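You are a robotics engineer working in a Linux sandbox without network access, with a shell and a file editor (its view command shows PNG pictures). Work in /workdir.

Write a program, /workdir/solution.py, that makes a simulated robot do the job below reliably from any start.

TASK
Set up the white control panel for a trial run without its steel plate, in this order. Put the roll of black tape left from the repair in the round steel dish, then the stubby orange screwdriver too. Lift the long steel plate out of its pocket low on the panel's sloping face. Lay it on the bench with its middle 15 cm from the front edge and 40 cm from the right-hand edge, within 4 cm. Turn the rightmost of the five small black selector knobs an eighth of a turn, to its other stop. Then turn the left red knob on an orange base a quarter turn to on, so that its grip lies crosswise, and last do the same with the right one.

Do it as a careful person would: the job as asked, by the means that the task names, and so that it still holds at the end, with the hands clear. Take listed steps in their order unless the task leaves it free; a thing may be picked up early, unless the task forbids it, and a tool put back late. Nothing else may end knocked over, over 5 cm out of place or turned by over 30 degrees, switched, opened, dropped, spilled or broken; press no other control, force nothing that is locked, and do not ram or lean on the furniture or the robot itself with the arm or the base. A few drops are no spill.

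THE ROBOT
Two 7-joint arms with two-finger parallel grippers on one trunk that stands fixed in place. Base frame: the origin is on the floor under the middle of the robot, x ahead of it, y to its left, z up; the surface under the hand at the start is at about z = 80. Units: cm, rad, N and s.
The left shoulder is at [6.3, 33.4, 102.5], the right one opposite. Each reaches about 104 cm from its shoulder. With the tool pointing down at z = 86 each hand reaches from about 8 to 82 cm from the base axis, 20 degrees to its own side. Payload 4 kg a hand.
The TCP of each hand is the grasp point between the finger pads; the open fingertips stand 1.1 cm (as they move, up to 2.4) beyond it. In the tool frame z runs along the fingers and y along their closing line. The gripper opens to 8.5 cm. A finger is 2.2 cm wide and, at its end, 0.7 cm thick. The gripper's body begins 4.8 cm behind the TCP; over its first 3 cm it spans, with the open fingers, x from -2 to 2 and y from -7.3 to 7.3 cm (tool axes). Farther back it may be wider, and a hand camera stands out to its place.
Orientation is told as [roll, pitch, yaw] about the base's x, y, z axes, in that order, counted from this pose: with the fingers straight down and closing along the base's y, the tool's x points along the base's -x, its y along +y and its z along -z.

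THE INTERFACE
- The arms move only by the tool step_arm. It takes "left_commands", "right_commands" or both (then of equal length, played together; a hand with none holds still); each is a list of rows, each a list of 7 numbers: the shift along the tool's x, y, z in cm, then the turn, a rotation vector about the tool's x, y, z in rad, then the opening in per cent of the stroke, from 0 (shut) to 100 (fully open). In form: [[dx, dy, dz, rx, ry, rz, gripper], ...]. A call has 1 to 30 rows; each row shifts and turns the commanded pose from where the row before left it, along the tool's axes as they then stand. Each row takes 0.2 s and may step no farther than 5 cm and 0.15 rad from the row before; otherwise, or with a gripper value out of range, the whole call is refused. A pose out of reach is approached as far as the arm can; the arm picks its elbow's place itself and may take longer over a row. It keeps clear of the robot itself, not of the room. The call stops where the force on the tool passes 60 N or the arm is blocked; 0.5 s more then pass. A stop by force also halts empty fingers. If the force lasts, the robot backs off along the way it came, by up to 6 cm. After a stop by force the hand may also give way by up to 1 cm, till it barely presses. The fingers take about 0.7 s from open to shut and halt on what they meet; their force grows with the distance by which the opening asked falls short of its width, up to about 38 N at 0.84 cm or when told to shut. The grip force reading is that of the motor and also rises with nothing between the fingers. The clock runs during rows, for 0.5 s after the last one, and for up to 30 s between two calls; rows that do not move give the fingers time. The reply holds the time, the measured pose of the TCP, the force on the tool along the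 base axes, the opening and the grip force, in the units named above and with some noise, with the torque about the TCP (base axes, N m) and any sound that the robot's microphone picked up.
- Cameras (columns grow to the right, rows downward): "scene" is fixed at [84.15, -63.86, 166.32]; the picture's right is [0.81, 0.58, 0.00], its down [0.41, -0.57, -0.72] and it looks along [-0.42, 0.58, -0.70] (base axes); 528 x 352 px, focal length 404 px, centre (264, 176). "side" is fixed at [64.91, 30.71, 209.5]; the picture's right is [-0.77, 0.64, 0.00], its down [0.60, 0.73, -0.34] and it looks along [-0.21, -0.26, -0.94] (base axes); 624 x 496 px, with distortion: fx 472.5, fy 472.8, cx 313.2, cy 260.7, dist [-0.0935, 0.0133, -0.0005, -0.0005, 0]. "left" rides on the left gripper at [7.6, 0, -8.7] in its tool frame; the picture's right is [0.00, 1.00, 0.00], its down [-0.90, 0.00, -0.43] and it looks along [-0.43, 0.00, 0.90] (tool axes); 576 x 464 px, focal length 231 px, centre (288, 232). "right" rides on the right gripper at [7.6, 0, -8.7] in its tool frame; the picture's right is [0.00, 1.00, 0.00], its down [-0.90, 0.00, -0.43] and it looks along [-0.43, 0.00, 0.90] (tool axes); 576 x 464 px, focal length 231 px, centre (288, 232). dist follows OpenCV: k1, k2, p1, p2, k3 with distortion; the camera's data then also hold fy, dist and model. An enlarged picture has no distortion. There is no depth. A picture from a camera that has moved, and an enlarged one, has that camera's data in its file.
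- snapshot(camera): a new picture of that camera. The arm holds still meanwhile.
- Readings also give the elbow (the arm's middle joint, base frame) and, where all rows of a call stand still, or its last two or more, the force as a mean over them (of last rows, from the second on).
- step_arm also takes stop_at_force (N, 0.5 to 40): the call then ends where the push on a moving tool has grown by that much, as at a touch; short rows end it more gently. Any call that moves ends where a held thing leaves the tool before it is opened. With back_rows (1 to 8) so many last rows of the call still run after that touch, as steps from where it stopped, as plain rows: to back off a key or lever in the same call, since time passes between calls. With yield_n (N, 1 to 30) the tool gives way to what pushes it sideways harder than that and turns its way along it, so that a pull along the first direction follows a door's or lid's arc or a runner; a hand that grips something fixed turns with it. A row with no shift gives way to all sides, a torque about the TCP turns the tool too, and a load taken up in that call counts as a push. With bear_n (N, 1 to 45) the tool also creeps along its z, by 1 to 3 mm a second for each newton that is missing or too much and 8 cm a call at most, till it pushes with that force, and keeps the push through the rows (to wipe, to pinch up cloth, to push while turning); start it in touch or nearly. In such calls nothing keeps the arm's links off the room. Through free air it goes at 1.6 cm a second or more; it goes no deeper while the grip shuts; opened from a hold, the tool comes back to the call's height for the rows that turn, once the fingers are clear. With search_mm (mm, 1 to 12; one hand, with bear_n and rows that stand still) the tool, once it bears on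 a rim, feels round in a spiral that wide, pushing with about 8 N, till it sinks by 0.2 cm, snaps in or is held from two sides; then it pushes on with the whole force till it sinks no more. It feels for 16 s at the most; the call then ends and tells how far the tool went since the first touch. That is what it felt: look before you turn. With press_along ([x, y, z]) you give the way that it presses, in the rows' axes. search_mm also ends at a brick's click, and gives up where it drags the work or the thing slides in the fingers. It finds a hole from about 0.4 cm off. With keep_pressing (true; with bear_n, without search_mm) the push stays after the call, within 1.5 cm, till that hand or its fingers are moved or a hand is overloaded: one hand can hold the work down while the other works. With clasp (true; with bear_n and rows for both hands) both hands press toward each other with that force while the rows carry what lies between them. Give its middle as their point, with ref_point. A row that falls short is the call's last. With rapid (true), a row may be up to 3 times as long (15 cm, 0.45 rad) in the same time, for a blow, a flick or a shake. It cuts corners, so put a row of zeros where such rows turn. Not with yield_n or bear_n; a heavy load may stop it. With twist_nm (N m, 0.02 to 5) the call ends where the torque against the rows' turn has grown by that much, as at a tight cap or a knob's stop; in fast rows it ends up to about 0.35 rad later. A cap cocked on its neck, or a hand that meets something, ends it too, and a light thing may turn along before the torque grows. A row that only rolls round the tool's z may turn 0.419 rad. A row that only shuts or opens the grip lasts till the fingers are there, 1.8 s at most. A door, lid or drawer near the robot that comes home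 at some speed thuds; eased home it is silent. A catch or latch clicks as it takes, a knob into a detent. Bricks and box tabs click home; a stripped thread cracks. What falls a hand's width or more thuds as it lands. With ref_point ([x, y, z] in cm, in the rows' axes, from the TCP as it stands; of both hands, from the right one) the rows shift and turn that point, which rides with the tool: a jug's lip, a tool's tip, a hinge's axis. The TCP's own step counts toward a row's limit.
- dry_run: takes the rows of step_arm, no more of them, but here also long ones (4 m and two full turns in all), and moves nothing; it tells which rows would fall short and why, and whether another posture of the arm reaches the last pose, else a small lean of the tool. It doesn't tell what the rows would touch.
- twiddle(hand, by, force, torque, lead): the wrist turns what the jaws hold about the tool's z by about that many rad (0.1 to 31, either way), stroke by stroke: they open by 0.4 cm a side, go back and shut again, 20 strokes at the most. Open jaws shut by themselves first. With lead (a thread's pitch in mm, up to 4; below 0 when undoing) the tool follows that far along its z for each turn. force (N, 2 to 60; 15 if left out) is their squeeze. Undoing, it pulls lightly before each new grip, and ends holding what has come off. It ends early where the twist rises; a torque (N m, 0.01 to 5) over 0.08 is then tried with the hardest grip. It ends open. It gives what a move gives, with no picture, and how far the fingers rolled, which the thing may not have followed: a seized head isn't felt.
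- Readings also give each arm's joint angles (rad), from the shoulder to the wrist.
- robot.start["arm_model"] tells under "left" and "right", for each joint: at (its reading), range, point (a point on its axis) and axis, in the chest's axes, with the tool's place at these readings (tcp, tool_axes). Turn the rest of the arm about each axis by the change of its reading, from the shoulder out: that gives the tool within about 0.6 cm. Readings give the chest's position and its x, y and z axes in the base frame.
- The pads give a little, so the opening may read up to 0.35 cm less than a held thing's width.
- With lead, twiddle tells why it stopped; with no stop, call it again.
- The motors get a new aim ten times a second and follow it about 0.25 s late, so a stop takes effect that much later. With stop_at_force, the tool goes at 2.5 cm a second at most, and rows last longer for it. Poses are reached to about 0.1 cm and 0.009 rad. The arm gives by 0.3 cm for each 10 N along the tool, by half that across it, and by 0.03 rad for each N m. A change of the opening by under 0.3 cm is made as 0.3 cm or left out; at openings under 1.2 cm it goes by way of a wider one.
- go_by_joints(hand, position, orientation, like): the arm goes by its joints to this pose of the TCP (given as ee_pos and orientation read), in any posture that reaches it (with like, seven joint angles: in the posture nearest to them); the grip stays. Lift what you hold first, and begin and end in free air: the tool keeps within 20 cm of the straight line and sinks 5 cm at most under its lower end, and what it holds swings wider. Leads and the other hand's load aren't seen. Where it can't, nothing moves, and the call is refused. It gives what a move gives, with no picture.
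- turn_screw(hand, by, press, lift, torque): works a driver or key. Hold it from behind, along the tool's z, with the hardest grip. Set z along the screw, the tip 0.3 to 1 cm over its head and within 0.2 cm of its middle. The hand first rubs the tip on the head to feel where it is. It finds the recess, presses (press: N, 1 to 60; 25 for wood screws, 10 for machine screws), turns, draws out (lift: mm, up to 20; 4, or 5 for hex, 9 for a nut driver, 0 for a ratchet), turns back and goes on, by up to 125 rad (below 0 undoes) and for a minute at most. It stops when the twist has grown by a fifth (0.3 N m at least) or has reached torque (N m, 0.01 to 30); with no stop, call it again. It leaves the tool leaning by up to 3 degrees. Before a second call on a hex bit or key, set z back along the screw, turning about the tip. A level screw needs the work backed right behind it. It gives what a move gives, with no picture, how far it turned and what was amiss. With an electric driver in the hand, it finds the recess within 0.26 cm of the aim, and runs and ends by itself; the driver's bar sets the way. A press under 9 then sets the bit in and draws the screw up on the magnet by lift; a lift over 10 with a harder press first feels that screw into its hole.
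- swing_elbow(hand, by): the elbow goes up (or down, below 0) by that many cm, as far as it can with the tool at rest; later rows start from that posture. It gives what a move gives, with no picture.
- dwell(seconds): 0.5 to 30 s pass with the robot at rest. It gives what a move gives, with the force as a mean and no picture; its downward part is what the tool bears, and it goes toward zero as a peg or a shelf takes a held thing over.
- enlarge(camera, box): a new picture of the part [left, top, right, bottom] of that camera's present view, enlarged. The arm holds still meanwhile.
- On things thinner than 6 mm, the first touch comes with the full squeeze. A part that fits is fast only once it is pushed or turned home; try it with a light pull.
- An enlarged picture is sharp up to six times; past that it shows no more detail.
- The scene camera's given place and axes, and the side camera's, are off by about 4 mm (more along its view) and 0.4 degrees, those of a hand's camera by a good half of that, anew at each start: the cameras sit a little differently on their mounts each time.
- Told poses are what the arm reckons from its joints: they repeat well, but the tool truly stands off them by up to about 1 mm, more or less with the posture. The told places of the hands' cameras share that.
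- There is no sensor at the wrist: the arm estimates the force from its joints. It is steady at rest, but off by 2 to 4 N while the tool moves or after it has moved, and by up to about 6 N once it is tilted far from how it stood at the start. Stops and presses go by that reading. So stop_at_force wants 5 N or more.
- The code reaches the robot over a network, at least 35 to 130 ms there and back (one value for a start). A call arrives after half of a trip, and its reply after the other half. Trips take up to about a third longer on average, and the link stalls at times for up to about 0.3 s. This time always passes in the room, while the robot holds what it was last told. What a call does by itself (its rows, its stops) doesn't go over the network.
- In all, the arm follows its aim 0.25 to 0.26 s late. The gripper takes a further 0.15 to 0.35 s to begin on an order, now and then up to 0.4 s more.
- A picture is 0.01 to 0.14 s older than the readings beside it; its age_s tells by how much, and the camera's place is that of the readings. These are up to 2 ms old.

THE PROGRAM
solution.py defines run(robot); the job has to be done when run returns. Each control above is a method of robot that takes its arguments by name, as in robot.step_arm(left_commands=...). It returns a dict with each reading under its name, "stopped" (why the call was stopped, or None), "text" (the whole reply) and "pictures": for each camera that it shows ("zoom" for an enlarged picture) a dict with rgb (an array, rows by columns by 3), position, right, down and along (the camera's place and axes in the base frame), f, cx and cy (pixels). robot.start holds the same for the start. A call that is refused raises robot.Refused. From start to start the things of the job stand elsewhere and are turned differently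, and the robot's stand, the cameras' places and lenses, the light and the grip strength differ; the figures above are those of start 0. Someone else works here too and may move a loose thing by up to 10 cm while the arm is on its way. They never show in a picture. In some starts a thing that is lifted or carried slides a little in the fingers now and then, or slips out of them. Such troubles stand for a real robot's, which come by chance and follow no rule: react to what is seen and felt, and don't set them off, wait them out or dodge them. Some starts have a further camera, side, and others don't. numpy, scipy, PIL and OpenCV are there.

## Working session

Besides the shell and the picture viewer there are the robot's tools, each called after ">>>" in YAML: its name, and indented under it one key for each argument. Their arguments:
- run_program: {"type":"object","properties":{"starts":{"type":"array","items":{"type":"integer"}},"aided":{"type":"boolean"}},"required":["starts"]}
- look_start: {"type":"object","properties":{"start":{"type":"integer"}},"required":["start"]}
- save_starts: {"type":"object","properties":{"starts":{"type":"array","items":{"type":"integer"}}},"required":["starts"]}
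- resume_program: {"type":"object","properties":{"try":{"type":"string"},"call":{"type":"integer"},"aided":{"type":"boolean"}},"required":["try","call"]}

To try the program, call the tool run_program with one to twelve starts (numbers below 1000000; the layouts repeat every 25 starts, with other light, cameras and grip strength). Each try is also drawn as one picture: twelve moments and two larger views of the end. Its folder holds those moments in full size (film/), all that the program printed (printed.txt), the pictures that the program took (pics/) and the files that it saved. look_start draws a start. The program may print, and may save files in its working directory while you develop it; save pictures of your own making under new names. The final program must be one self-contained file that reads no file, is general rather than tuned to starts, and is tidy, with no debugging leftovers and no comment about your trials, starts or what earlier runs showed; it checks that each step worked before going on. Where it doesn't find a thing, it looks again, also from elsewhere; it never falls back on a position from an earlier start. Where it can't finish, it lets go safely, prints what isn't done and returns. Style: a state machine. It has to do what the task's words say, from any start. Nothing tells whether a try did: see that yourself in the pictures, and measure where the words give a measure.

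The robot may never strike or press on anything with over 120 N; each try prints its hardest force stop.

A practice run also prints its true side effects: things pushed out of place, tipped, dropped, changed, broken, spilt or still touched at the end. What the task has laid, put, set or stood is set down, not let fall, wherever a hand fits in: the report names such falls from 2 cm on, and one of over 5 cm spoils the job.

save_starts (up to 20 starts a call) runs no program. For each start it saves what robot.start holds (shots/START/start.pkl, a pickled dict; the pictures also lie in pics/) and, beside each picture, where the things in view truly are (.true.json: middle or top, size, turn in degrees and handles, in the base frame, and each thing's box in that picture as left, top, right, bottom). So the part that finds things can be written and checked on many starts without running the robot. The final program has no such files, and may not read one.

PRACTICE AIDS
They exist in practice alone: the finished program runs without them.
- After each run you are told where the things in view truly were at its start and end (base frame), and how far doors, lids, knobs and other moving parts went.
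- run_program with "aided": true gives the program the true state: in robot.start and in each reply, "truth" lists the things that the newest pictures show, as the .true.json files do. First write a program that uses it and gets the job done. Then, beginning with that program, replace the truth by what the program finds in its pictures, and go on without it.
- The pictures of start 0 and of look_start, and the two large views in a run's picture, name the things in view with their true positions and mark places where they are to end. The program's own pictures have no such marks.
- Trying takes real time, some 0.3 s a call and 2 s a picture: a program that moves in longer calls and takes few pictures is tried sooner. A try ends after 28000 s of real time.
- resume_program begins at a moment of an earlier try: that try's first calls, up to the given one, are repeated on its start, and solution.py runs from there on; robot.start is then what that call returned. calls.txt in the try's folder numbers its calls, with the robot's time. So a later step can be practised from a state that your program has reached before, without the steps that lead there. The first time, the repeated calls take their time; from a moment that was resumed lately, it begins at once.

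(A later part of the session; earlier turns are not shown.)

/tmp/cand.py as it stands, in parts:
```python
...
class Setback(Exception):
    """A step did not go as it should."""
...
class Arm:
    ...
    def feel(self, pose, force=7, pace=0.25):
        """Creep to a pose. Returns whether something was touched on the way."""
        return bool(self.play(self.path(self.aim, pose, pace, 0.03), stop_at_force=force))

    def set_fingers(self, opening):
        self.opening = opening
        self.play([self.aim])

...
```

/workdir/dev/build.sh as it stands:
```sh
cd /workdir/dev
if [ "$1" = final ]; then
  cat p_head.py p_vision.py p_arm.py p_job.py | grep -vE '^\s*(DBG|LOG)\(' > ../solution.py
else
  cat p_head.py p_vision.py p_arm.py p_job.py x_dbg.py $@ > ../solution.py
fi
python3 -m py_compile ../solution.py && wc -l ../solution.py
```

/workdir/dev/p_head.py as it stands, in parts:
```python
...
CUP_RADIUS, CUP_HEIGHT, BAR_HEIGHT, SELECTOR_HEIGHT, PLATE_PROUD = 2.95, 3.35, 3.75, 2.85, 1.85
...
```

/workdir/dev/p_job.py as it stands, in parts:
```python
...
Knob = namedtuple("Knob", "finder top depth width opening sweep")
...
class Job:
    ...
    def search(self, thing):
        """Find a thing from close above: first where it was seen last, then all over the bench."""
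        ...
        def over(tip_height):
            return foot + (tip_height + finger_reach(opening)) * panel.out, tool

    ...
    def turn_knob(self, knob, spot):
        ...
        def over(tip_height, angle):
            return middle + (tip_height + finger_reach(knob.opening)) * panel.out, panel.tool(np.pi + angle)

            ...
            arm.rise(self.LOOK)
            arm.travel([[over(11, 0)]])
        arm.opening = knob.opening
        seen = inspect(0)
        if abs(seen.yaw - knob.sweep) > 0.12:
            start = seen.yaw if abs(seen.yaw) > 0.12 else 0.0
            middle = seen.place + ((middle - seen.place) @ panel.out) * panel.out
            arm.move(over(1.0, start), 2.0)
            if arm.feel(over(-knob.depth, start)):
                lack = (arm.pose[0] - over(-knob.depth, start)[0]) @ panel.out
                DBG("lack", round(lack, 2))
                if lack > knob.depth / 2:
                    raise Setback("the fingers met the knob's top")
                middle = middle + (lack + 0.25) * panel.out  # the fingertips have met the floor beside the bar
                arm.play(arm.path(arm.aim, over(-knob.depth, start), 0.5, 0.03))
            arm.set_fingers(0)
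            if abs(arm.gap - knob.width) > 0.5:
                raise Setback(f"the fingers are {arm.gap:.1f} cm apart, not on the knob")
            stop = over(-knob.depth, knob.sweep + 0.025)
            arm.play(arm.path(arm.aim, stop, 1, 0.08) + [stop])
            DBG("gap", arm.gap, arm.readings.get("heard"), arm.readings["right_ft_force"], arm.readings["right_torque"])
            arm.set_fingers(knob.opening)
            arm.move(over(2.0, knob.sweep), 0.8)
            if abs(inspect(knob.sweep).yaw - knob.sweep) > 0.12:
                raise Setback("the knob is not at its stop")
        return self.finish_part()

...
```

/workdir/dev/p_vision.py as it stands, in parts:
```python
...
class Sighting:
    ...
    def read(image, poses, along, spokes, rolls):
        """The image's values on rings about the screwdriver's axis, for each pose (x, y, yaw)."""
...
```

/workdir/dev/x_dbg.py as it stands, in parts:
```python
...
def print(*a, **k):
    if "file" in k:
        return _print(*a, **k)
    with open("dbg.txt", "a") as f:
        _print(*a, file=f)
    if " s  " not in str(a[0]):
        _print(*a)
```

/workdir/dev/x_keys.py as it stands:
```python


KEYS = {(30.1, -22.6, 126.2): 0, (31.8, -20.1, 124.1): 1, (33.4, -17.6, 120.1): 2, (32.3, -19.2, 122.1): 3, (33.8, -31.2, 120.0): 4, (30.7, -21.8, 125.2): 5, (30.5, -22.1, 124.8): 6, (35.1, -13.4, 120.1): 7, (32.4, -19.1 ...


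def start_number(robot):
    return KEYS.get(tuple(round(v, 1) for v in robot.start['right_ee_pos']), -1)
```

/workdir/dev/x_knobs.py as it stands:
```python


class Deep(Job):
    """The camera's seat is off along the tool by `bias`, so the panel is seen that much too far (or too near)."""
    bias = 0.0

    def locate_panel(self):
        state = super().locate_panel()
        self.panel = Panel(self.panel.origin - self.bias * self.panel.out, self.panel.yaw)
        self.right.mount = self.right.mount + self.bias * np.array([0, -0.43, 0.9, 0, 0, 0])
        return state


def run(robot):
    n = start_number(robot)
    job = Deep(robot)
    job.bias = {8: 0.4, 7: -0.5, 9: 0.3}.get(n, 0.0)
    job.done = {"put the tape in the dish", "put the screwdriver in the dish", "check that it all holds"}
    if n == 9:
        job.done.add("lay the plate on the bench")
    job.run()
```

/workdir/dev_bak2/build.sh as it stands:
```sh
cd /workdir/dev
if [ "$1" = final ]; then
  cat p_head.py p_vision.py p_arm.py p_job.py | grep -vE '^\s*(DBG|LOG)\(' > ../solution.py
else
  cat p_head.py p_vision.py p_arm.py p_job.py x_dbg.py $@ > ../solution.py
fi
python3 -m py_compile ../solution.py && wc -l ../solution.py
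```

>>> run_program:
  starts: [8,7,9]

```text
start 8: the program ran to its end; ended at 123 s after 75 calls; force stops 0; side effects: none; picture: runs/024_start8/film.png
truly, at the start (base frame, cm): insulating tape middle [26.8, 18.3, 80.9], turned -50.0 degrees; steel parts dish middle [37.4, -27.0, 82.1], turned -171.0 degrees; stubby screwdriver middle [38.0, 3.9, 81.6], turned -174.0 degrees; steel armature plate middle [68.6, -10.1, 92.0], turned -90.0 degrees; bench front strip top [32.0, 17.0, 80.0], turned -90.0 degrees; fifth selector knob middle [80.0, -18.2, 105.3], turned to 0.0 degrees (shut 0.0, open 45.0); left isolator knob middle [74.0, -9.3, 100.6], turned to 0.0 degrees (shut 0.0, open 90.0); right isolator knob middle [74.1, -17.6, 100.6], turned to 0.0 degrees (shut 0.0, open 90.0)
truly, at the end (base frame, cm): insulating tape middle [26.8, 18.3, 80.9], turned -50.0 degrees; steel parts dish middle [37.4, -27.0, 82.1], turned -171.0 degrees; stubby screwdriver middle [37.9, 3.9, 81.6], turned -174.0 degrees; steel armature plate middle [33.6, 0.7, 81.1], turned -87.0 degrees; bench front strip top [32.0, 17.0, 80.0], turned -90.0 degrees; fifth selector knob middle [80.0, -18.2, 105.3], turned to 45.0 degrees (shut 0.0, open 45.0); left isolator knob middle [74.0, -9.3, 100.5], turned to 90.0 degrees (shut 0.0, open 90.0); right isolator knob middle [74.1, -17.6, 100.6], turned to 90.0 degrees (shut 0.0, open 90.0); fourth selector knob middle [80.0, -11.5, 105.3], turned to 0.0 degrees (shut 0.0, open 45.0); third selector knob middle [80.0, -4.8, 105.3], turned to 0.0 degrees (shut 0.0, open 45.0); earth leakage switch middle [85.2, -12.5, 109.5], turned to -0.0 degrees (shut 0.0, open 76.0); twelfth breaker switch middle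 [85.2, -10.4, 109.5], turned to -0.0 degrees (shut 0.0, open 76.0); eleventh breaker switch middle [85.2, -8.6, 109.5], turned to -0.0 degrees (shut 0.0, open 76.0); tenth breaker switch middle [85.2, -6.8, 109.5], turned to -0.0 degrees (shut 0.0, open 76.0); ninth breaker switch middle [85.2, -5.0, 109.5], turned to -0.0 degrees (shut 0.0, open 76.0); second selector knob middle [80.0, 1.9, 105.3], turned to 0.0 degrees (shut 0.0, open 45.0)
truly, parts that move: fifth selector knob turns from 0 (shut) to 45 (open) degrees: 0 at the start, 0 to 45 on the way, 45 at the end; left isolator knob turns from 0 (shut) to 90 (open) degrees: 0 at the start, 0 to 90 on the way, 90 at the end; right isolator knob turns from 0 (shut) to 90 (open) degrees: 0 at the start, 0 to 90 on the way, 90 at the end; bench socket knob turns from -45 (shut) to 45 (open) degrees: 45 at the start, 45 to 45 on the way, 45 at the end; fourth selector knob turns from 0 (shut) to 45 (open) degrees: 0 at the start, 0 to 0 on the way, 0 at the end; third selector knob turns from 0 (shut) to 45 (open) degrees: 0 at the start, 0 to 0 on the way, 0 at the end; second selector knob turns from 0 (shut) to 45 (open) degrees: 0 at the start, 0 to 0 on the way, 0 at the end; twelfth breaker switch turns from 0 (shut) to 76 (open) degrees: -0 at the start, -0 to -0 on the way, -0 at the end
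The job is done.

start 7: the program ran to its end; ended at 119 s after 76 calls; force stops 0; side effects: none; picture: runs/024_start7/film.png
truly, at the start (base frame, cm): insulating tape middle [24.0, 20.6, 80.9], turned -156.0 degrees; steel parts dish middle [31.1, -18.8, 82.1], turned -50.0 degrees; stubby screwdriver middle [39.7, 14.7, 81.6], turned -32.0 degrees; steel armature plate middle [68.6, -0.1, 92.0], turned -90.0 degrees; bench front strip top [32.0, 27.0, 80.0], turned -90.0 degrees; fifth selector knob middle [80.0, -8.2, 105.3], turned to 0.0 degrees (shut 0.0, open 45.0); left isolator knob middle [74.0, 0.7, 100.6], turned to 0.0 degrees (shut 0.0, open 90.0); right isolator knob middle [74.1, -7.6, 100.6], turned to 0.0 degrees (shut 0.0, open 90.0)
truly, at the end (base frame, cm): insulating tape middle [24.0, 20.6, 80.9], turned -156.0 degrees; steel parts dish middle [31.1, -18.8, 82.1], turned -50.0 degrees; stubby screwdriver middle [39.7, 14.7, 81.6], turned -32.0 degrees; steel armature plate middle [33.1, 10.9, 80.5], turned -89.0 degrees; bench front strip top [32.0, 27.0, 80.0], turned -90.0 degrees; fifth selector knob middle [80.0, -8.2, 105.3], turned to 45.0 degrees (shut 0.0, open 45.0); left isolator knob middle [74.0, 0.7, 100.5], turned to 90.0 degrees (shut 0.0, open 90.0); right isolator knob middle [74.1, -7.6, 100.6], turned to 90.0 degrees (shut 0.0, open 90.0); fourth selector knob middle [80.0, -1.5, 105.3], turned to 0.0 degrees (shut 0.0, open 45.0); third selector knob middle [80.0, 5.2, 105.3], turned to 0.0 degrees (shut 0.0, open 45.0); earth leakage switch middle [85.2, -2.5, 109.5], turned to -0.0 degrees (shut 0.0, open 76.0); twelfth breaker switch middle [85.2, -0.4, 109.5], turned to -0.0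 degrees (shut 0.0, open 76.0); eleventh breaker switch middle [85.2, 1.4, 109.5], turned to -0.0 degrees (shut 0.0, open 76.0); tenth breaker switch middle [85.2, 3.2, 109.5], turned to -0.0 degrees (shut 0.0, open 76.0); ninth breaker switch middle [85.2, 5.0, 109.5], turned to -0.0 degrees (shut 0.0, open 76.0); second selector knob middle [80.0, 11.9, 105.3], turned to 0.0 degrees (shut 0.0, open 45.0)
truly, parts that move: fifth selector knob turns from 0 (shut) to 45 (open) degrees: 0 at the start, -0.2 to 45 on the way, 45 at the end; left isolator knob turns from 0 (shut) to 90 (open) degrees: 0 at the start, 0 to 90 on the way, 90 at the end; right isolator knob turns from 0 (shut) to 90 (open) degrees: 0 at the start, 0 to 90 on the way, 90 at the end; bench socket knob turns from -45 (shut) to 45 (open) degrees: 45 at the start, 45 to 45 on the way, 45 at the end; fourth selector knob turns from 0 (shut) to 45 (open) degrees: 0 at the start, 0 to 0 on the way, 0 at the end; third selector knob turns from 0 (shut) to 45 (open) degrees: 0 at the start, 0 to 0 on the way, 0 at the end; second selector knob turns from 0 (shut) to 45 (open) degrees: 0 at the start, 0 to 0 on the way, 0 at the end; earth leakage switch turns from 0 (shut) to 76 (open) degrees: -0 at the start, -0 to -0 on the way, -0 at the end
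The job is done.

start 9: the program ran to its end; ended at 223 s after 164 calls; force stops 0; side effects: none; picture: runs/024_start9/film.png
truly, at the start (base frame, cm): insulating tape middle [33.5, 29.9, 80.9], turned 152.0 degrees; steel parts dish middle [36.3, -21.4, 82.1], turned 94.0 degrees; stubby screwdriver middle [43.9, 15.8, 81.6], turned -152.0 degrees; steel armature plate middle [73.6, -5.1, 92.0], turned -90.0 degrees; bench front strip top [37.0, 22.0, 80.0], turned -90.0 degrees; fifth selector knob middle [85.0, -13.2, 105.3], turned to 0.0 degrees (shut 0.0, open 45.0); left isolator knob middle [79.0, -4.3, 100.6], turned to 0.0 degrees (shut 0.0, open 90.0); right isolator knob middle [79.1, -12.6, 100.6], turned to 0.0 degrees (shut 0.0, open 90.0)
truly, at the end (base frame, cm): insulating tape middle [33.5, 29.9, 80.9], turned 152.0 degrees; steel parts dish middle [36.3, -21.4, 82.1], turned 94.0 degrees; stubby screwdriver middle [43.9, 15.8, 81.6], turned -152.0 degrees; steel armature plate middle [73.6, -5.1, 92.0], turned -90.0 degrees; bench front strip top [37.0, 22.0, 80.0], turned -90.0 degrees; fifth selector knob middle [85.0, -13.2, 105.3], turned to 45.0 degrees (shut 0.0, open 45.0); left isolator knob middle [79.0, -4.3, 100.5], turned to 90.0 degrees (shut 0.0, open 90.0); right isolator knob middle [79.1, -12.6, 100.6], turned to 0.0 degrees (shut 0.0, open 90.0); fourth selector knob middle [85.0, -6.5, 105.3], turned to 0.0 degrees (shut 0.0, open 45.0); earth leakage switch middle [90.2, -7.5, 109.5], turned to -0.0 degrees (shut 0.0, open 76.0); twelfth breaker switch middle [90.2, -5.4, 109.5], turned to -0.0 degrees (shut 0.0, open 76.0); third selector knob middle [85.0, 0.2, 105.3], turned to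 0.0 degrees (shut 0.0, open 45.0); eleventh breaker switch middle [90.2, -3.6, 109.5], turned to -0.0 degrees (shut 0.0, open 76.0); orange earth leakage test button middle [92.8, -7.4, 111.6], slid to -0.0 (shut 0.0, open 0.2); tenth breaker switch middle [90.2, -1.8, 109.5], turned to -0.0 degrees (shut 0.0, open 76.0); ninth breaker switch middle [90.2, 0.0, 109.5], turned to -0.0 degrees (shut 0.0, open 76.0)
truly, parts that move: fifth selector knob turns from 0 (shut) to 45 (open) degrees: 0 at the start, -0.4 to 45 on the way, 45 at the end; left isolator knob turns from 0 (shut) to 90 (open) degrees: 0 at the start, 0 to 90 on the way, 90 at the end; right isolator knob turns from 0 (shut) to 90 (open) degrees: 0 at the start, 0 to 0.2 on the way, 0 at the end; fourth selector knob turns from 0 (shut) to 45 (open) degrees: 0 at the start, 0 to 0 on the way, 0 at the end; third selector knob turns from 0 (shut) to 45 (open) degrees: 0 at the start, 0 to 0 on the way, 0 at the end; second selector knob turns from 0 (shut) to 45 (open) degrees: 0 at the start, 0 to 0 on the way, 0 at the end; twelfth breaker switch turns from 0 (shut) to 76 (open) degrees: -0 at the start, -0 to -0 on the way, -0 at the end; earth leakage switch turns from 0 (shut) to 76 (open) degrees: -0 at the start, -0 to -0 on the way, -0 at the end
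          setback: the right hand has lost what it held
          setback: the fingers are 2.1 cm apart, not on the knob
          setback: the fingers are 2.2 cm apart, not on the knob
          setback: the fingers are 2.1 cm apart, not on the knob
          setback: the fingers are 2.1 cm apart, not on the knob
          setback: the fingers are 2.2 cm apart, not on the knob
          setback: the fingers are 2.2 cm apart, not on the knob
          setback: the fingers are 2.1 cm apart, not on the knob
          setback: the fingers are 2.2 cm apart, not on the knob
Not done: turn the right red knob on.
```

```bash
cd /workdir && for r in runs/024_*; do echo $r; grep -v -e drv -e '~' $r/dbg.txt; done
```

```text
runs/024_start7
   0.0 s  survey
   0.0 s  find panel
      . panel 15 [56.13 25.59 18.98] 0.0026 [ 4.640e-02 -1.603e-01 -6.980e-02 -7.000e-04 -9.000e-04 -1.000e-04] 0.03
  30.9 s  find plate
  30.9 s  lift plate
      . face at -0.4
  47.5 s  put plate
      . plate down at 0.43
  63.0 s  find plate
      . plate 0.86 [33.1 10.9 80. ] False
  65.0 s  turn selector
      . knob (array([-0.03, -0.06,  0.75]), np.float64(-1.5), 1.27)
      . gap 0.83 click [-3.4, 1.4, 1.8] [-0.67, -0.26, 0.08]
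      . knob (array([ 0.02, -0.  ,  0.75]), np.float64(43.5), 1.13)
  86.1 s  turn left knob
      . knob (array([-0.04,  0.01,  0.35]), np.float32(-0.4), 0.96)
      . gap 1.68 click [0.0, -0.7, -0.3] [-0.61, 0.35, 0.42]
      . knob (array([ 0.03, -0.05,  0.35]), np.float32(91.2), 0.95)
 102.0 s  turn right knob
      . knob (array([-0.04, -0.03,  0.35]), np.float32(-0.3), 0.95)
      . gap 1.63 click [-1.0, 0.1, 0.3] [-0.59, 0.17, 0.42]
      . knob (array([0.  , 0.07, 0.35]), np.float32(91.1), 0.96)
The job is done.
runs/024_start8
   0.0 s  survey
   0.0 s  find panel
      . panel 15 [56.58 25.81 18.32] 0.0094 [ 7.020e-02 -2.366e-01 -8.700e-02  2.000e-04  2.000e-04  1.000e-04] 0.031
  32.7 s  find plate
  32.7 s  lift plate
      . face at 1.18
  48.3 s  put plate
      . plate down at -0.14
  64.5 s  find plate
      . plate 0.72 [33.3  0.8 80. ] False
  66.4 s  turn selector
      . knob (array([-0.04, -0.03, -0.83]), np.float64(-1.5), 1.51)
      . gap 0.83 click [-2.3, -0.9, -0.7] [-0.34, 0.12, 0.61]
      . knob (array([-0.04, -0.05, -0.83]), np.float64(45.0), 1.38)
  88.8 s  turn left knob
      . knob (array([-0.04,  0.07, -1.23]), np.float32(-0.4), 0.95)
      . gap 1.48 click [-0.6, 1.2, -1.7] [-0.76, -0.43, 0.4]
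      . knob (array([-0.06, -0.04, -1.23]), np.float32(90.5), 0.94)
 105.0 s  turn right knob
      . knob (array([-0.07,  0.08, -1.23]), np.float32(-0.1), 0.94)
      . gap 1.43 click [-1.8, -0.1, -2.7] [-0.38, -0.28, 0.15]
      . knob (array([-0.03, -0.06, -1.23]), np.float32(90.5), 0.94)
The job is done.
runs/024_start9
   0.0 s  survey
   0.0 s  find panel
      . panel 15 [56.74 25.2  18.59] -0.0002 [ 0.0906 -0.0738 -0.0385 -0.0009  0.0005 -0.0002] 0.023
  29.9 s  turn selector
      . knob (array([0.03, 0.01, 0.  ]), np.float64(1.5), 1.44)
          setback: the right hand has lost what it held
  42.9 s  turn selector
      . knob (array([-0.01, -0.02, -0.  ]), np.float64(-1.5), 1.43)
      . lack 0.32
      . gap 0.84 click [-1.2, -0.8, -1.9] [-0.89, -0.2, 0.56]
      . knob (array([ 0.04,  0.  , -0.57]), np.float64(45.0), 1.28)
  56.5 s  turn left knob
      . knob (array([-0.02,  0.02, -0.4 ]), np.float32(-0.6), 0.95)
      . lack 0.36
      . gap 1.52 click [-2.2, -3.4, -0.2] [-0.72, -0.18, 0.48]
      . knob (array([-0.04,  0.02, -1.01]), np.float32(91.0), 0.95)
  74.9 s  turn right knob
      . knob (array([ 0.03,  0.  , -0.4 ]), np.float32(-0.5), 0.96)
          setback: the fingers are 2.1 cm apart, not on the knob
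  86.7 s  turn right knob
      . knob (array([ 0.01, -0.  , -0.4 ]), np.float32(-0.5), 0.96)
          setback: the fingers are 2.2 cm apart, not on the knob
  96.8 s  find panel
      . panel 15 [56.74 25.19 18.61] 0.0 [ 0.0705 -0.0724 -0.0322 -0.0012  0.0002  0.0006] 0.026
 110.0 s  turn right knob
      . knob (array([ 0.01,  0.02, -0.4 ]), np.float32(-0.4), 0.96)
          setback: the fingers are 2.1 cm apart, not on the knob
 122.7 s  turn right knob
      . knob (array([-0.01,  0.05, -0.4 ]), np.float32(-0.2), 0.96)
          setback: the fingers are 2.1 cm apart, not on the knob
 132.7 s  find panel
      . panel 15 [56.76 25.22 18.61] -0.0 [ 0.0919 -0.0833 -0.0357 -0.0007 -0.0004  0.0004] 0.025
 146.5 s  turn right knob
      . knob (array([ 0.03, -0.03, -0.4 ]), np.float32(-0.4), 0.95)
          setback: the fingers are 2.2 cm apart, not on the knob
 159.2 s  turn right knob
      . knob (array([-0.  ,  0.01, -0.4 ]), np.float32(-0.5), 0.96)
          setback: the fingers are 2.2 cm apart, not on the knob
 169.2 s  find panel
      . panel 15 [56.74 25.21 18.6 ] 0.0008 [ 0.0674 -0.0633 -0.0271 -0.0005  0.0009  0.0003] 0.016
 182.5 s  turn right knob
      . knob (array([-0.01, -0.02, -0.4 ]), np.float32(-0.5), 0.96)
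          setback: the fingers are 2.1 cm apart, not on the knob
 195.1 s  turn right knob
      . knob (array([-0.  , -0.01, -0.4 ]), np.float32(-0.6), 0.97)
          setback: the fingers are 2.2 cm apart, not on the knob
 205.5 s  find panel
      . panel 15 [56.75 25.2  18.61] -0.0 [ 0.0813 -0.0635 -0.0342 -0.0005  0.0001  0.0006] 0.023
Not done: turn the right red knob on.
```

```bash
cd /workdir && python3 - <<'EOF'
import glob,re
rows=[]
for f in sorted(glob.glob("runs/0*/dbg.txt")):
    if f.split("/")[1][:3] in ("023","024"): continue
    t=open(f).read(); face=re.search(r"face at ([-\d.]+)",t); g=re.findall(r"\. gap ([\d.]+) (\w+) (\[.*?\])",t)
    if face and len(g)>=3: rows.append((float(face.group(1)), f.split("/")[1], [x[0] for x in g], [x[2] for x in g]))
for r in sorted(rows): print(r[0], r[1], r[2], *r[3])
EOF
grep -n "ISOLATOR = \|SELECTOR = " dev/p_job.py
```

```text
0.03 011_start13 ['0.85', '1.35', '1.32'] [0.4, 4.9, 0.7] [0.5, 2.9, 0.9] [-1.2, 4.4, -0.5]
0.07 011_start15 ['0.83', '1.33', '1.33'] [-0.9, 0.3, -1.1] [-1.6, -0.6, -1.4] [-2.4, -0.7, 0.5]
0.11 010_start7 ['0.83', '1.33', '1.33'] [0.0, -2.6, -0.3] [-1.5, -3.8, -0.4] [-1.2, -4.2, -1.1]
0.11 011_start23 ['0.84', '1.48', '1.48'] [0.7, -2.8, 1.8] [0.4, 2.0, 1.5] [-0.2, -1.2, 2.4]
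0.12 010_start5 ['0.83', '1.44', '1.44'] [1.2, -1.2, -0.1] [-0.7, -0.5, 3.3] [-0.3, 0.7, -0.7]
0.17 013_start47 ['0.83', '1.31', '1.54'] [-0.3, 1.4, 0.6] [-2.5, -1.9, 1.6] [-0.9, 3.0, -0.4]
0.18 010_start6 ['0.82', '1.35', '1.29'] [-0.2, -2.3, 1.9] [-1.8, -2.0, 1.1] [-2.7, -2.9, 0.2]
0.25 011_start21 ['0.84', '1.48', '1.4'] [-0.9, -0.9, 0.0] [-5.8, -3.6, -0.4] [-6.3, -3.2, -1.4]
0.25 013_start71 ['0.85', '1.47', '1.45'] [2.8, 4.8, 0.1] [0.8, 4.8, 2.2] [2.5, 3.7, 2.2]
0.27 011_start18 ['0.84', '1.44', '1.4'] [-3.6, 3.3, 0.0] [-7.0, 1.0, 0.8] [-3.3, 1.0, -1.7]
0.27 011_start19 ['0.83', '1.43', '1.4'] [2.5, -3.5, 0.2] [-0.6, -3.9, 0.4] [-0.3, -5.5, 0.9]
0.27 013_start87 ['0.84', '1.48', '1.48'] [0.0, 4.1, 0.5] [-0.7, 4.1, 1.2] [-0.6, 2.7, -0.8]
0.31 011_start12 ['0.85', '1.48', '1.4'] [-3.1, -3.0, 3.8] [1.7, -2.4, 0.9] [-1.9, -3.2, -0.1]
0.34 013_start39 ['0.83', '1.56', '1.56'] [-0.8, 1.4, -0.7] [1.9, 3.0, 2.0] [0.6, 0.6, 4.1]
0.37 013_start63 ['0.84', '1.59', '1.57'] [-1.7, 2.1, -1.4] [-3.5, -4.0, 1.0] [-3.3, -4.5, -0.3]
0.38 010_start10 ['0.83', '1.63', '1.57'] [-1.4, -0.6, 0.1] [1.7, -1.4, -0.5] [-2.0, -2.8, -1.7]
0.42 011_start14 ['0.84', '1.68', '1.68'] [-2.8, -1.6, 4.4] [0.6, -1.8, 3.4] [-0.4, -2.0, 1.3]
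0.44 013_start31 ['0.85', '1.7', '1.7'] [-1.3, -2.8, 2.7] [1.2, -2.1, 3.6] [3.2, -5.7, 0.6]
0.45 011_start16 ['0.84', '1.48', '1.71'] [5.6, 2.9, 1.2] [3.2, 3.1, 4.2] [5.1, 0.3, 4.4]
0.45 011_start20 ['0.83', '1.73', '1.63'] [-0.3, 0.6, 3.4] [0.1, -2.5, 1.5] [1.6, -1.6, 3.8]
0.45 011_start22 ['0.83', '1.68', '1.63'] [-0.8, 1.2, 0.7] [-2.2, -3.4, -0.1] [-1.3, -2.5, 0.8]
0.48 013_start55 ['0.84', '1.75', '1.73'] [-5.1, 0.2, 0.0] [-3.1, 2.5, 0.4] [-3.7, 4.3, -0.8]
0.5 010_start4 ['0.83', '1.6', '1.57'] [0.2, 2.0, 4.4] [-1.3, 1.4, 3.9] [0.0, 1.3, 2.7]
0.5 011_start17 ['0.84', '1.61', '1.52'] [-3.6, -1.1, 0.8] [0.9, -0.9, 2.4] [-2.5, -1.0, 0.4]
0.5 013_start79 ['0.82', '1.68', '1.65'] [0.2, 3.4, -0.8] [-1.4, 2.8, -0.2] [0.1, 3.1, -2.1]
0.57 010_start9 ['0.84', '1.91', '1.85'] [-9.5, -1.1, 1.8] [-3.2, -2.0, 0.5] [-4.3, -1.9, 0.8]
0.59 010_start11 ['0.84', '1.81', '1.68'] [-1.7, 1.3, 3.4] [2.7, 2.4, 0.5] [-0.8, 5.3, 0.7]
0.69 010_start8 ['0.83', '1.92', '1.87'] [-7.2, -0.5, 1.6] [-1.2, -0.7, -1.1] [0.5, -0.4, -0.7]
13:SELECTOR = Knob(find_selector, SELECTOR_HEIGHT, 1.1, 0.85, 2.2, np.pi / 4)
14:ISOLATOR = Knob(find_isolator, BAR_HEIGHT, 1.2, 1.5, 2.4, np.pi / 2)
```

```bash
cd /workdir && python3 - <<'EOF'
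p='/workdir/dev/p_job.py'; s=open(p).read()
a=s.index("            if arm.feel(over(-knob.depth, start)):"); b=s.index("            stop = over(-knob.depth, knob.sweep + 0.025)")
s=s[:a]+'''            if not arm.feel(over(-knob.depth, start)):
                arm.set_fingers(0)
            if abs(arm.gap - knob.width) > 0.5:
                self.face_offset += 0.3 * np.sign(arm.gap - knob.width)  # too deep, the fingers meet the bar's foot
                raise Setback(f"the fingers are {arm.gap:.1f} cm apart, not on the knob's bar")
'''+s[b:]
s=s.replace("Knob(find_isolator, BAR_HEIGHT, 1.2, 1.5,","Knob(find_isolator, BAR_HEIGHT, 1.1, 1.5,")
open(p,'w').write(s)
p='/workdir/dev/x_knobs.py'; s=open(p).read()
s=s.replace("{8: 0.4, 7: -0.5, 9: 0.3}","{8: 0.45, 7: -0.9, 9: 0.3}").replace("    if n == 9:\n","    if True:\n")
open(p,'w').write(s)
EOF
sh dev/build.sh x_keys.py x_knobs.py
```

```text
1478 ../solution.py
```

>>> run_program:
  starts: [8,7,9]

```text
start 8: the program ran to its end; ended at 116 s after 78 calls; force stops 0; side effects: none; picture: runs/025_start8/film.png
truly, at the start (base frame, cm): insulating tape middle [26.8, 18.3, 80.9], turned -50.0 degrees; steel parts dish middle [37.4, -27.0, 82.1], turned -171.0 degrees; stubby screwdriver middle [38.0, 3.9, 81.6], turned -174.0 degrees; steel armature plate middle [68.6, -10.1, 92.0], turned -90.0 degrees; bench front strip top [32.0, 17.0, 80.0], turned -90.0 degrees; fifth selector knob middle [80.0, -18.2, 105.3], turned to 0.0 degrees (shut 0.0, open 45.0); left isolator knob middle [74.0, -9.3, 100.6], turned to 0.0 degrees (shut 0.0, open 90.0); right isolator knob middle [74.1, -17.6, 100.6], turned to 0.0 degrees (shut 0.0, open 90.0)
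truly, at the end (base frame, cm): insulating tape middle [26.8, 18.3, 80.9], turned -50.0 degrees; steel parts dish middle [37.4, -27.0, 82.1], turned -171.0 degrees; stubby screwdriver middle [38.0, 3.9, 81.6], turned -174.0 degrees; steel armature plate middle [68.6, -10.1, 92.0], turned -90.0 degrees; bench front strip top [32.0, 17.0, 80.0], turned -90.0 degrees; fifth selector knob middle [80.0, -18.2, 105.3], turned to 45.0 degrees (shut 0.0, open 45.0); left isolator knob middle [74.0, -9.3, 100.5], turned to 90.0 degrees (shut 0.0, open 90.0); right isolator knob middle [74.1, -17.6, 100.6], turned to 90.0 degrees (shut 0.0, open 90.0); fourth selector knob middle [80.0, -11.5, 105.3], turned to 0.0 degrees (shut 0.0, open 45.0); third selector knob middle [80.0, -4.8, 105.3], turned to 0.0 degrees (shut 0.0, open 45.0); earth leakage switch middle [85.2, -12.5, 109.5], turned to -0.0 degrees (shut 0.0, open 76.0); twelfth breaker switch middle [85.2, -10.4, 109.5], turned to -0.0 degrees (shut 0.0, open 76.0); eleventh breaker switch middle [85.2, -8.6, 109.5], turned to -0.0 degrees (shut 0.0, open 76.0); tenth breaker switch middle [85.2, -6.8, 109.5], turned to -0.0 degrees (shut 0.0, open 76.0); ninth breaker switch middle [85.2, -5.0, 109.5], turned to -0.0 degrees (shut 0.0, open 76.0); second selector knob middle [80.0, 1.9, 105.3], turned to 0.0 degrees (shut 0.0, open 45.0)
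truly, parts that move: fifth selector knob turns from 0 (shut) to 45 (open) degrees: 0 at the start, -0.2 to 45 on the way, 45 at the end; left isolator knob turns from 0 (shut) to 90 (open) degrees: 0 at the start, 0 to 90 on the way, 90 at the end; right isolator knob turns from 0 (shut) to 90 (open) degrees: 0 at the start, 0 to 90 on the way, 90 at the end; bench socket knob turns from -45 (shut) to 45 (open) degrees: 45 at the start, 45 to 45 on the way, 45 at the end; fourth selector knob turns from 0 (shut) to 45 (open) degrees: 0 at the start, 0 to 0 on the way, 0 at the end; third selector knob turns from 0 (shut) to 45 (open) degrees: 0 at the start, 0 to 0 on the way, 0 at the end; second selector knob turns from 0 (shut) to 45 (open) degrees: 0 at the start, 0 to 0 on the way, 0 at the end; twelfth breaker switch turns from 0 (shut) to 76 (open) degrees: -0 at the start, -0 to -0 on the way, -0 at the end
          setback: the fingers are 2.2 cm apart, not on the knob's bar
          setback: the fingers are 2.2 cm apart, not on the knob's bar
The job is done.

start 7: the program ran to its end; ended at 89 s after 60 calls; force stops 0; side effects: none; picture: runs/025_start7/film.png
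truly, at the start (base frame, cm): insulating tape middle [24.0, 20.6, 80.9], turned -156.0 degrees; steel parts dish middle [31.1, -18.8, 82.1], turned -50.0 degrees; stubby screwdriver middle [39.7, 14.7, 81.6], turned -32.0 degrees; steel armature plate middle [68.6, -0.1, 92.0], turned -90.0 degrees; bench front strip top [32.0, 27.0, 80.0], turned -90.0 degrees; fifth selector knob middle [80.0, -8.2, 105.3], turned to 0.0 degrees (shut 0.0, open 45.0); left isolator knob middle [74.0, 0.7, 100.6], turned to 0.0 degrees (shut 0.0, open 90.0); right isolator knob middle [74.1, -7.6, 100.6], turned to 0.0 degrees (shut 0.0, open 90.0)
truly, at the end (base frame, cm): insulating tape middle [24.0, 20.6, 80.9], turned -156.0 degrees; steel parts dish middle [31.1, -18.8, 82.1], turned -50.0 degrees; stubby screwdriver middle [39.7, 14.7, 81.6], turned -32.0 degrees; steel armature plate middle [68.6, -0.1, 92.0], turned -90.0 degrees; bench front strip top [32.0, 27.0, 80.0], turned -90.0 degrees; fifth selector knob middle [80.0, -8.2, 105.3], turned to 45.0 degrees (shut 0.0, open 45.0); left isolator knob middle [74.0, 0.7, 100.5], turned to 90.0 degrees (shut 0.0, open 90.0); right isolator knob middle [74.1, -7.6, 100.6], turned to 90.0 degrees (shut 0.0, open 90.0); fourth selector knob middle [80.0, -1.5, 105.3], turned to 0.0 degrees (shut 0.0, open 45.0); third selector knob middle [80.0, 5.2, 105.3], turned to 0.0 degrees (shut 0.0, open 45.0); earth leakage switch middle [85.2, -2.5, 109.5], turned to -0.0 degrees (shut 0.0, open 76.0); twelfth breaker switch middle [85.2, -0.4, 109.5], turned to -0.0 degrees (shut 0.0, open 76.0); eleventh breaker switch middle [85.2, 1.4, 109.5], turned to -0.0 degrees (shut 0.0, open 76.0); tenth breaker switch middle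 [85.2, 3.2, 109.5], turned to -0.0 degrees (shut 0.0, open 76.0); ninth breaker switch middle [85.2, 5.0, 109.5], turned to -0.0 degrees (shut 0.0, open 76.0); second selector knob middle [80.0, 11.9, 105.3], turned to 0.0 degrees (shut 0.0, open 45.0)
truly, parts that move: fifth selector knob turns from 0 (shut) to 45 (open) degrees: 0 at the start, -0.2 to 45 on the way, 45 at the end; left isolator knob turns from 0 (shut) to 90 (open) degrees: 0 at the start, 0 to 90 on the way, 90 at the end; right isolator knob turns from 0 (shut) to 90 (open) degrees: 0 at the start, 0 to 90 on the way, 90 at the end; bench socket knob turns from -45 (shut) to 45 (open) degrees: 45 at the start, 45 to 45 on the way, 45 at the end; fourth selector knob turns from 0 (shut) to 45 (open) degrees: 0 at the start, 0 to 0 on the way, 0 at the end; third selector knob turns from 0 (shut) to 45 (open) degrees: 0 at the start, 0 to 0 on the way, 0 at the end; second selector knob turns from 0 (shut) to 45 (open) degrees: 0 at the start, 0 to 0 on the way, 0 at the end; earth leakage switch turns from 0 (shut) to 76 (open) degrees: -0 at the start, -0 to -0 on the way, -0 at the end
          setback: the fingers are 0.9 cm apart, not on the knob's bar
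The job is done.

start 9: the program ran to its end; ended at 87 s after 59 calls; force stops 0; side effects: none; picture: runs/025_start9/film.png
truly, at the start (base frame, cm): insulating tape middle [33.5, 29.9, 80.9], turned 152.0 degrees; steel parts dish middle [36.3, -21.4, 82.1], turned 94.0 degrees; stubby screwdriver middle [43.9, 15.8, 81.6], turned -152.0 degrees; steel armature plate middle [73.6, -5.1, 92.0], turned -90.0 degrees; bench front strip top [37.0, 22.0, 80.0], turned -90.0 degrees; fifth selector knob middle [85.0, -13.2, 105.3], turned to 0.0 degrees (shut 0.0, open 45.0); left isolator knob middle [79.0, -4.3, 100.6], turned to 0.0 degrees (shut 0.0, open 90.0); right isolator knob middle [79.1, -12.6, 100.6], turned to 0.0 degrees (shut 0.0, open 90.0)
truly, at the end (base frame, cm): insulating tape middle [33.5, 29.9, 80.9], turned 152.0 degrees; steel parts dish middle [36.3, -21.4, 82.1], turned 94.0 degrees; stubby screwdriver middle [43.9, 15.8, 81.6], turned -152.0 degrees; steel armature plate middle [73.6, -5.1, 92.0], turned -90.0 degrees; bench front strip top [37.0, 22.0, 80.0], turned -90.0 degrees; fifth selector knob middle [85.0, -13.2, 105.3], turned to 45.0 degrees (shut 0.0, open 45.0); left isolator knob middle [79.0, -4.3, 100.5], turned to 90.0 degrees (shut 0.0, open 90.0); right isolator knob middle [79.1, -12.6, 100.6], turned to 90.0 degrees (shut 0.0, open 90.0); fourth selector knob middle [85.0, -6.5, 105.3], turned to 0.0 degrees (shut 0.0, open 45.0); third selector knob middle [85.0, 0.2, 105.3], turned to 0.0 degrees (shut 0.0, open 45.0); earth leakage switch middle [90.2, -7.5, 109.5], turned to -0.0 degrees (shut 0.0, open 76.0); twelfth breaker switch middle [90.2, -5.4, 109.5], turned to -0.0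 degrees (shut 0.0, open 76.0); eleventh breaker switch middle [90.2, -3.6, 109.5], turned to -0.0 degrees (shut 0.0, open 76.0); tenth breaker switch middle [90.2, -1.8, 109.5], turned to -0.0 degrees (shut 0.0, open 76.0); ninth breaker switch middle [90.2, 0.0, 109.5], turned to -0.0 degrees (shut 0.0, open 76.0); second selector knob middle [85.0, 6.9, 105.3], turned to 0.0 degrees (shut 0.0, open 45.0)
truly, parts that move: fifth selector knob turns from 0 (shut) to 45 (open) degrees: 0 at the start, -0.1 to 45 on the way, 45 at the end; left isolator knob turns from 0 (shut) to 90 (open) degrees: 0 at the start, 0 to 90 on the way, 90 at the end; right isolator knob turns from 0 (shut) to 90 (open) degrees: 0 at the start, 0 to 90 on the way, 90 at the end; fourth selector knob turns from 0 (shut) to 45 (open) degrees: 0 at the start, 0 to 0 on the way, 0 at the end; third selector knob turns from 0 (shut) to 45 (open) degrees: 0 at the start, 0 to 0 on the way, 0 at the end; second selector knob turns from 0 (shut) to 45 (open) degrees: 0 at the start, 0 to 0 on the way, 0 at the end; twelfth breaker switch turns from 0 (shut) to 76 (open) degrees: -0 at the start, -0 to -0 on the way, -0 at the end; earth leakage switch turns from 0 (shut) to 76 (open) degrees: -0 at the start, -0 to -0 on the way, -0 at the end
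          setback: the fingers are 2.2 cm apart, not on the knob's bar
The job is done.
```

```bash
cd /workdir && for r in runs/025_*; do echo $r; grep -v -e drv -e '~' $r/dbg.txt; done
```

```text
runs/025_start7
   0.0 s  survey
   0.0 s  find panel
      . panel 15 [56.13 25.55 19.02] 0.0022 [ 6.050e-02 -2.017e-01 -9.810e-02 -6.000e-04 -2.000e-04 -4.000e-04] 0.03
  29.8 s  turn selector
      . knob (array([ 0.04, -0.03,  0.  ]), np.float64(-1.5), 1.2)
      . gap 0.8 click [-0.4, -3.3, -1.1] [-0.36, -0.01, 0.47]
      . knob (array([-0.07, -0.02, -0.  ]), np.float64(45.0), 1.2)
  46.0 s  turn left knob
      . knob (array([-0.02,  0.03, -0.4 ]), np.float32(-0.4), 0.94)
          setback: the fingers are 0.9 cm apart, not on the knob's bar
  57.2 s  turn left knob
      . knob (array([-0.03,  0.05, -0.1 ]), np.float32(-0.6), 0.95)
      . gap 1.09 click [2.0, -1.5, 0.5] [-0.58, 0.32, 0.35]
      . knob (array([-0.05, -0.02, -0.1 ]), np.float32(91.4), 0.95)
  72.3 s  turn right knob
      . knob (array([-0.01,  0.02, -0.1 ]), np.float32(-0.3), 0.95)
      . gap 1.09 click [-1.3, -1.5, -0.3] [-0.77, 0.23, 0.45]
      . knob (array([-0.05, -0.05, -0.1 ]), np.float32(90.9), 0.96)
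The job is done.
runs/025_start8
   0.0 s  survey
   0.0 s  find panel
      . panel 15 [56.58 25.81 18.32] 0.0088 [ 5.730e-02 -2.284e-01 -8.380e-02 -0.000e+00  2.000e-04  7.000e-04] 0.047
  30.0 s  turn selector
      . knob (array([-0.  , -0.03, -0.  ]), np.float64(0.0), 1.57)
          setback: the fingers are 2.2 cm apart, not on the knob's bar
  42.0 s  turn selector
      . knob (array([-0.05, -0.02, -0.3 ]), np.float64(0.0), 1.51)
          setback: the fingers are 2.2 cm apart, not on the knob's bar
  51.6 s  find panel
      . panel 15 [56.56 25.83 18.36] 0.0078 [ 5.400e-02 -2.075e-01 -9.490e-02  0.000e+00  1.000e-04  7.000e-04] 0.053
  65.8 s  turn selector
      . knob (array([-0.04, -0.07, -0.6 ]), np.float64(-3.0), 1.52)
      . gap 0.83 click [-5.0, -1.2, 1.8] [-0.57, -0.13, 0.36]
      . knob (array([ 0.02,  0.06, -0.6 ]), np.float64(46.5), 1.38)
  82.2 s  turn left knob
      . knob (array([-0.07,  0.08, -1.  ]), np.float32(-0.4), 0.95)
      . gap 1.72 click [-0.3, -0.8, -1.0] [-0.49, -0.28, 0.63]
      . knob (array([ 0.01, -0.09, -1.  ]), np.float32(90.5), 0.96)
  98.5 s  turn right knob
      . knob (array([-0.07,  0.07, -1.  ]), np.float32(-0.3), 0.95)
      . gap 1.72 click [0.7, -1.1, -2.4] [-0.6, -0.17, 0.28]
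      . knob (array([-0.03, -0.07, -1.  ]), np.float32(90.6), 0.95)
The job is done.
runs/025_start9
   0.0 s  survey
   0.0 s  find panel
      . panel 15 [56.79 25.22 18.59] 0.0 [ 0.0754 -0.0612 -0.0236  0.0001  0.0001 -0.0002] 0.024
  28.8 s  turn selector
      . knob (array([-0.03, -0.04,  0.  ]), np.float64(0.0), 1.42)
          setback: the fingers are 2.2 cm apart, not on the knob's bar
  40.8 s  turn selector
      . knob (array([-0. , -0. , -0.3]), np.float64(0.0), 1.45)
      . gap 0.84 click [-3.9, -0.4, 1.4] [-0.9, -0.75, 0.08]
      . knob (array([ 0.01, -0.05, -0.3 ]), np.float64(45.0), 1.29)
  54.3 s  turn left knob
      . knob (array([-0.08,  0.03, -0.7 ]), np.float32(-0.7), 0.95)
      . gap 1.76 click [-2.5, -1.5, 0.4] [-0.73, -0.39, 0.55]
      . knob (array([ 0.03, -0.02, -0.7 ]), np.float32(91.2), 0.95)
  70.2 s  turn right knob
      . knob (array([-0.01,  0.02, -0.7 ]), np.float32(-0.6), 0.95)
      . gap 1.72 click [-1.4, -2.8, 0.7] [-0.22, -0.33, 0.6]
      . knob (array([ 0.04,  0.01, -0.7 ]), np.float32(91.0), 0.94)
The job is done.
```

```bash
cd /workdir && sh dev/build.sh final && cp solution.py dev/final_v3.py && md5sum solution.py && grep -nE "DBG|LOG|open\(|truth|start [0-9]" solution.py; awk 'length>120{print FILENAME": "FNR}' solution.py; python3 -m pyflakes solution.py 2>&1 | head; diff dev/final_v2.py solution.py
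```

```text
1416 ../solution.py
308af79cdf17e89fd7299b4884ff9918  solution.py
python3.13: No module named pyflakes
11a12
> from scipy.ndimage import binary_fill_holes
35c36
< CUP_RADIUS, CUP_HEIGHT, BAR_HEIGHT, SELECTOR_HEIGHT, PLATE_PROUD = 2.8, 3.35, 3.75, 2.85, 1.85
---
> CUP_RADIUS, CUP_HEIGHT, BAR_HEIGHT, SELECTOR_HEIGHT, PLATE_PROUD = 2.95, 3.35, 3.75, 2.85, 1.85
43,44c44,45
< # The hand.
< STROKE = 8.5
---
> # The hand: its stroke, and how far short of a face the reckoned fingertips stand after a light touch on it.
> STROKE, TOUCH_LEAD = 8.5, 0.35
467c468
<             misfit += abs(np.median(np.linalg.norm(spokes, axis=1)) - CUP_RADIUS)
---
>             misfit += abs(np.median(np.linalg.norm(spokes, axis=1)) + 0.15 - CUP_RADIUS)  # a contour runs inside
476a478
>     red[binary_fill_holes(red > 0.9)] = 1  # the cup's floor may shine
777c779
< ISOLATOR = Knob(find_isolator, BAR_HEIGHT, 1.2, 1.5, 2.4, np.pi / 2)
---
> ISOLATOR = Knob(find_isolator, BAR_HEIGHT, 1.1, 1.5, 2.4, np.pi / 2)
835a838
>         self.face_offset = 0.0  # how much farther out the panel's face is felt than seen
895a899,900
>                 if state.startswith(("lift", "turn")) and self.visits[state] % 2 == 0:
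>                     self.done.discard("measure the panel")
1285c1290
<         if not touched or face > 1.0:
---
>         if not touched or face > TOUCH_LEAD + PLATE_PROUD / 2:
1286a1292
>         self.face_offset = face - TOUCH_LEAD
1355c1361
<         middle = panel.point(spot, knob.top)
---
>         middle = panel.point(spot, knob.top + self.face_offset)
1361,1366c1367,1374
<             position, tool = over(5, angle)
<             arm.travel([[(position - 4 * tool[:, 0], tool), over(-knob.depth, angle), over(-knob.depth, knob.sweep)]])
<             seen = knob.finder(arm.view(zoom=True), panel, spot)
<             if seen is None:
<                 raise Setback("the knob is not to be seen")
<             return seen
---
>             for height, roll in ((5, angle), (8, knob.sweep - angle)):
>                 position, tool = over(height, roll)
>                 stroke = [over(-knob.depth, angle), over(-knob.depth, knob.sweep)]
>                 arm.travel([[(position - 4 * tool[:, 0], tool)] + stroke])
>                 seen = knob.finder(arm.view(zoom=True), panel, spot)
>                 if seen:
>                     return seen
>             raise Setback("the knob is not to be seen")
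1377,1379c1385,1386
<             if arm.feel(over(-knob.depth, start)):
<                 raise Setback("the fingers met the knob's top")
<             arm.set_fingers(0)
---
>             if not arm.feel(over(-knob.depth, start)):
>                 arm.set_fingers(0)
1381c1388,1389
<                 raise Setback(f"the fingers are {arm.gap:.1f} cm apart, not on the knob")
---
>                 self.face_offset += 0.3 * np.sign(arm.gap - knob.width)  # too deep, the fingers meet the bar's foot
>                 raise Setback(f"the fingers are {arm.gap:.1f} cm apart, not on the knob's bar")
```

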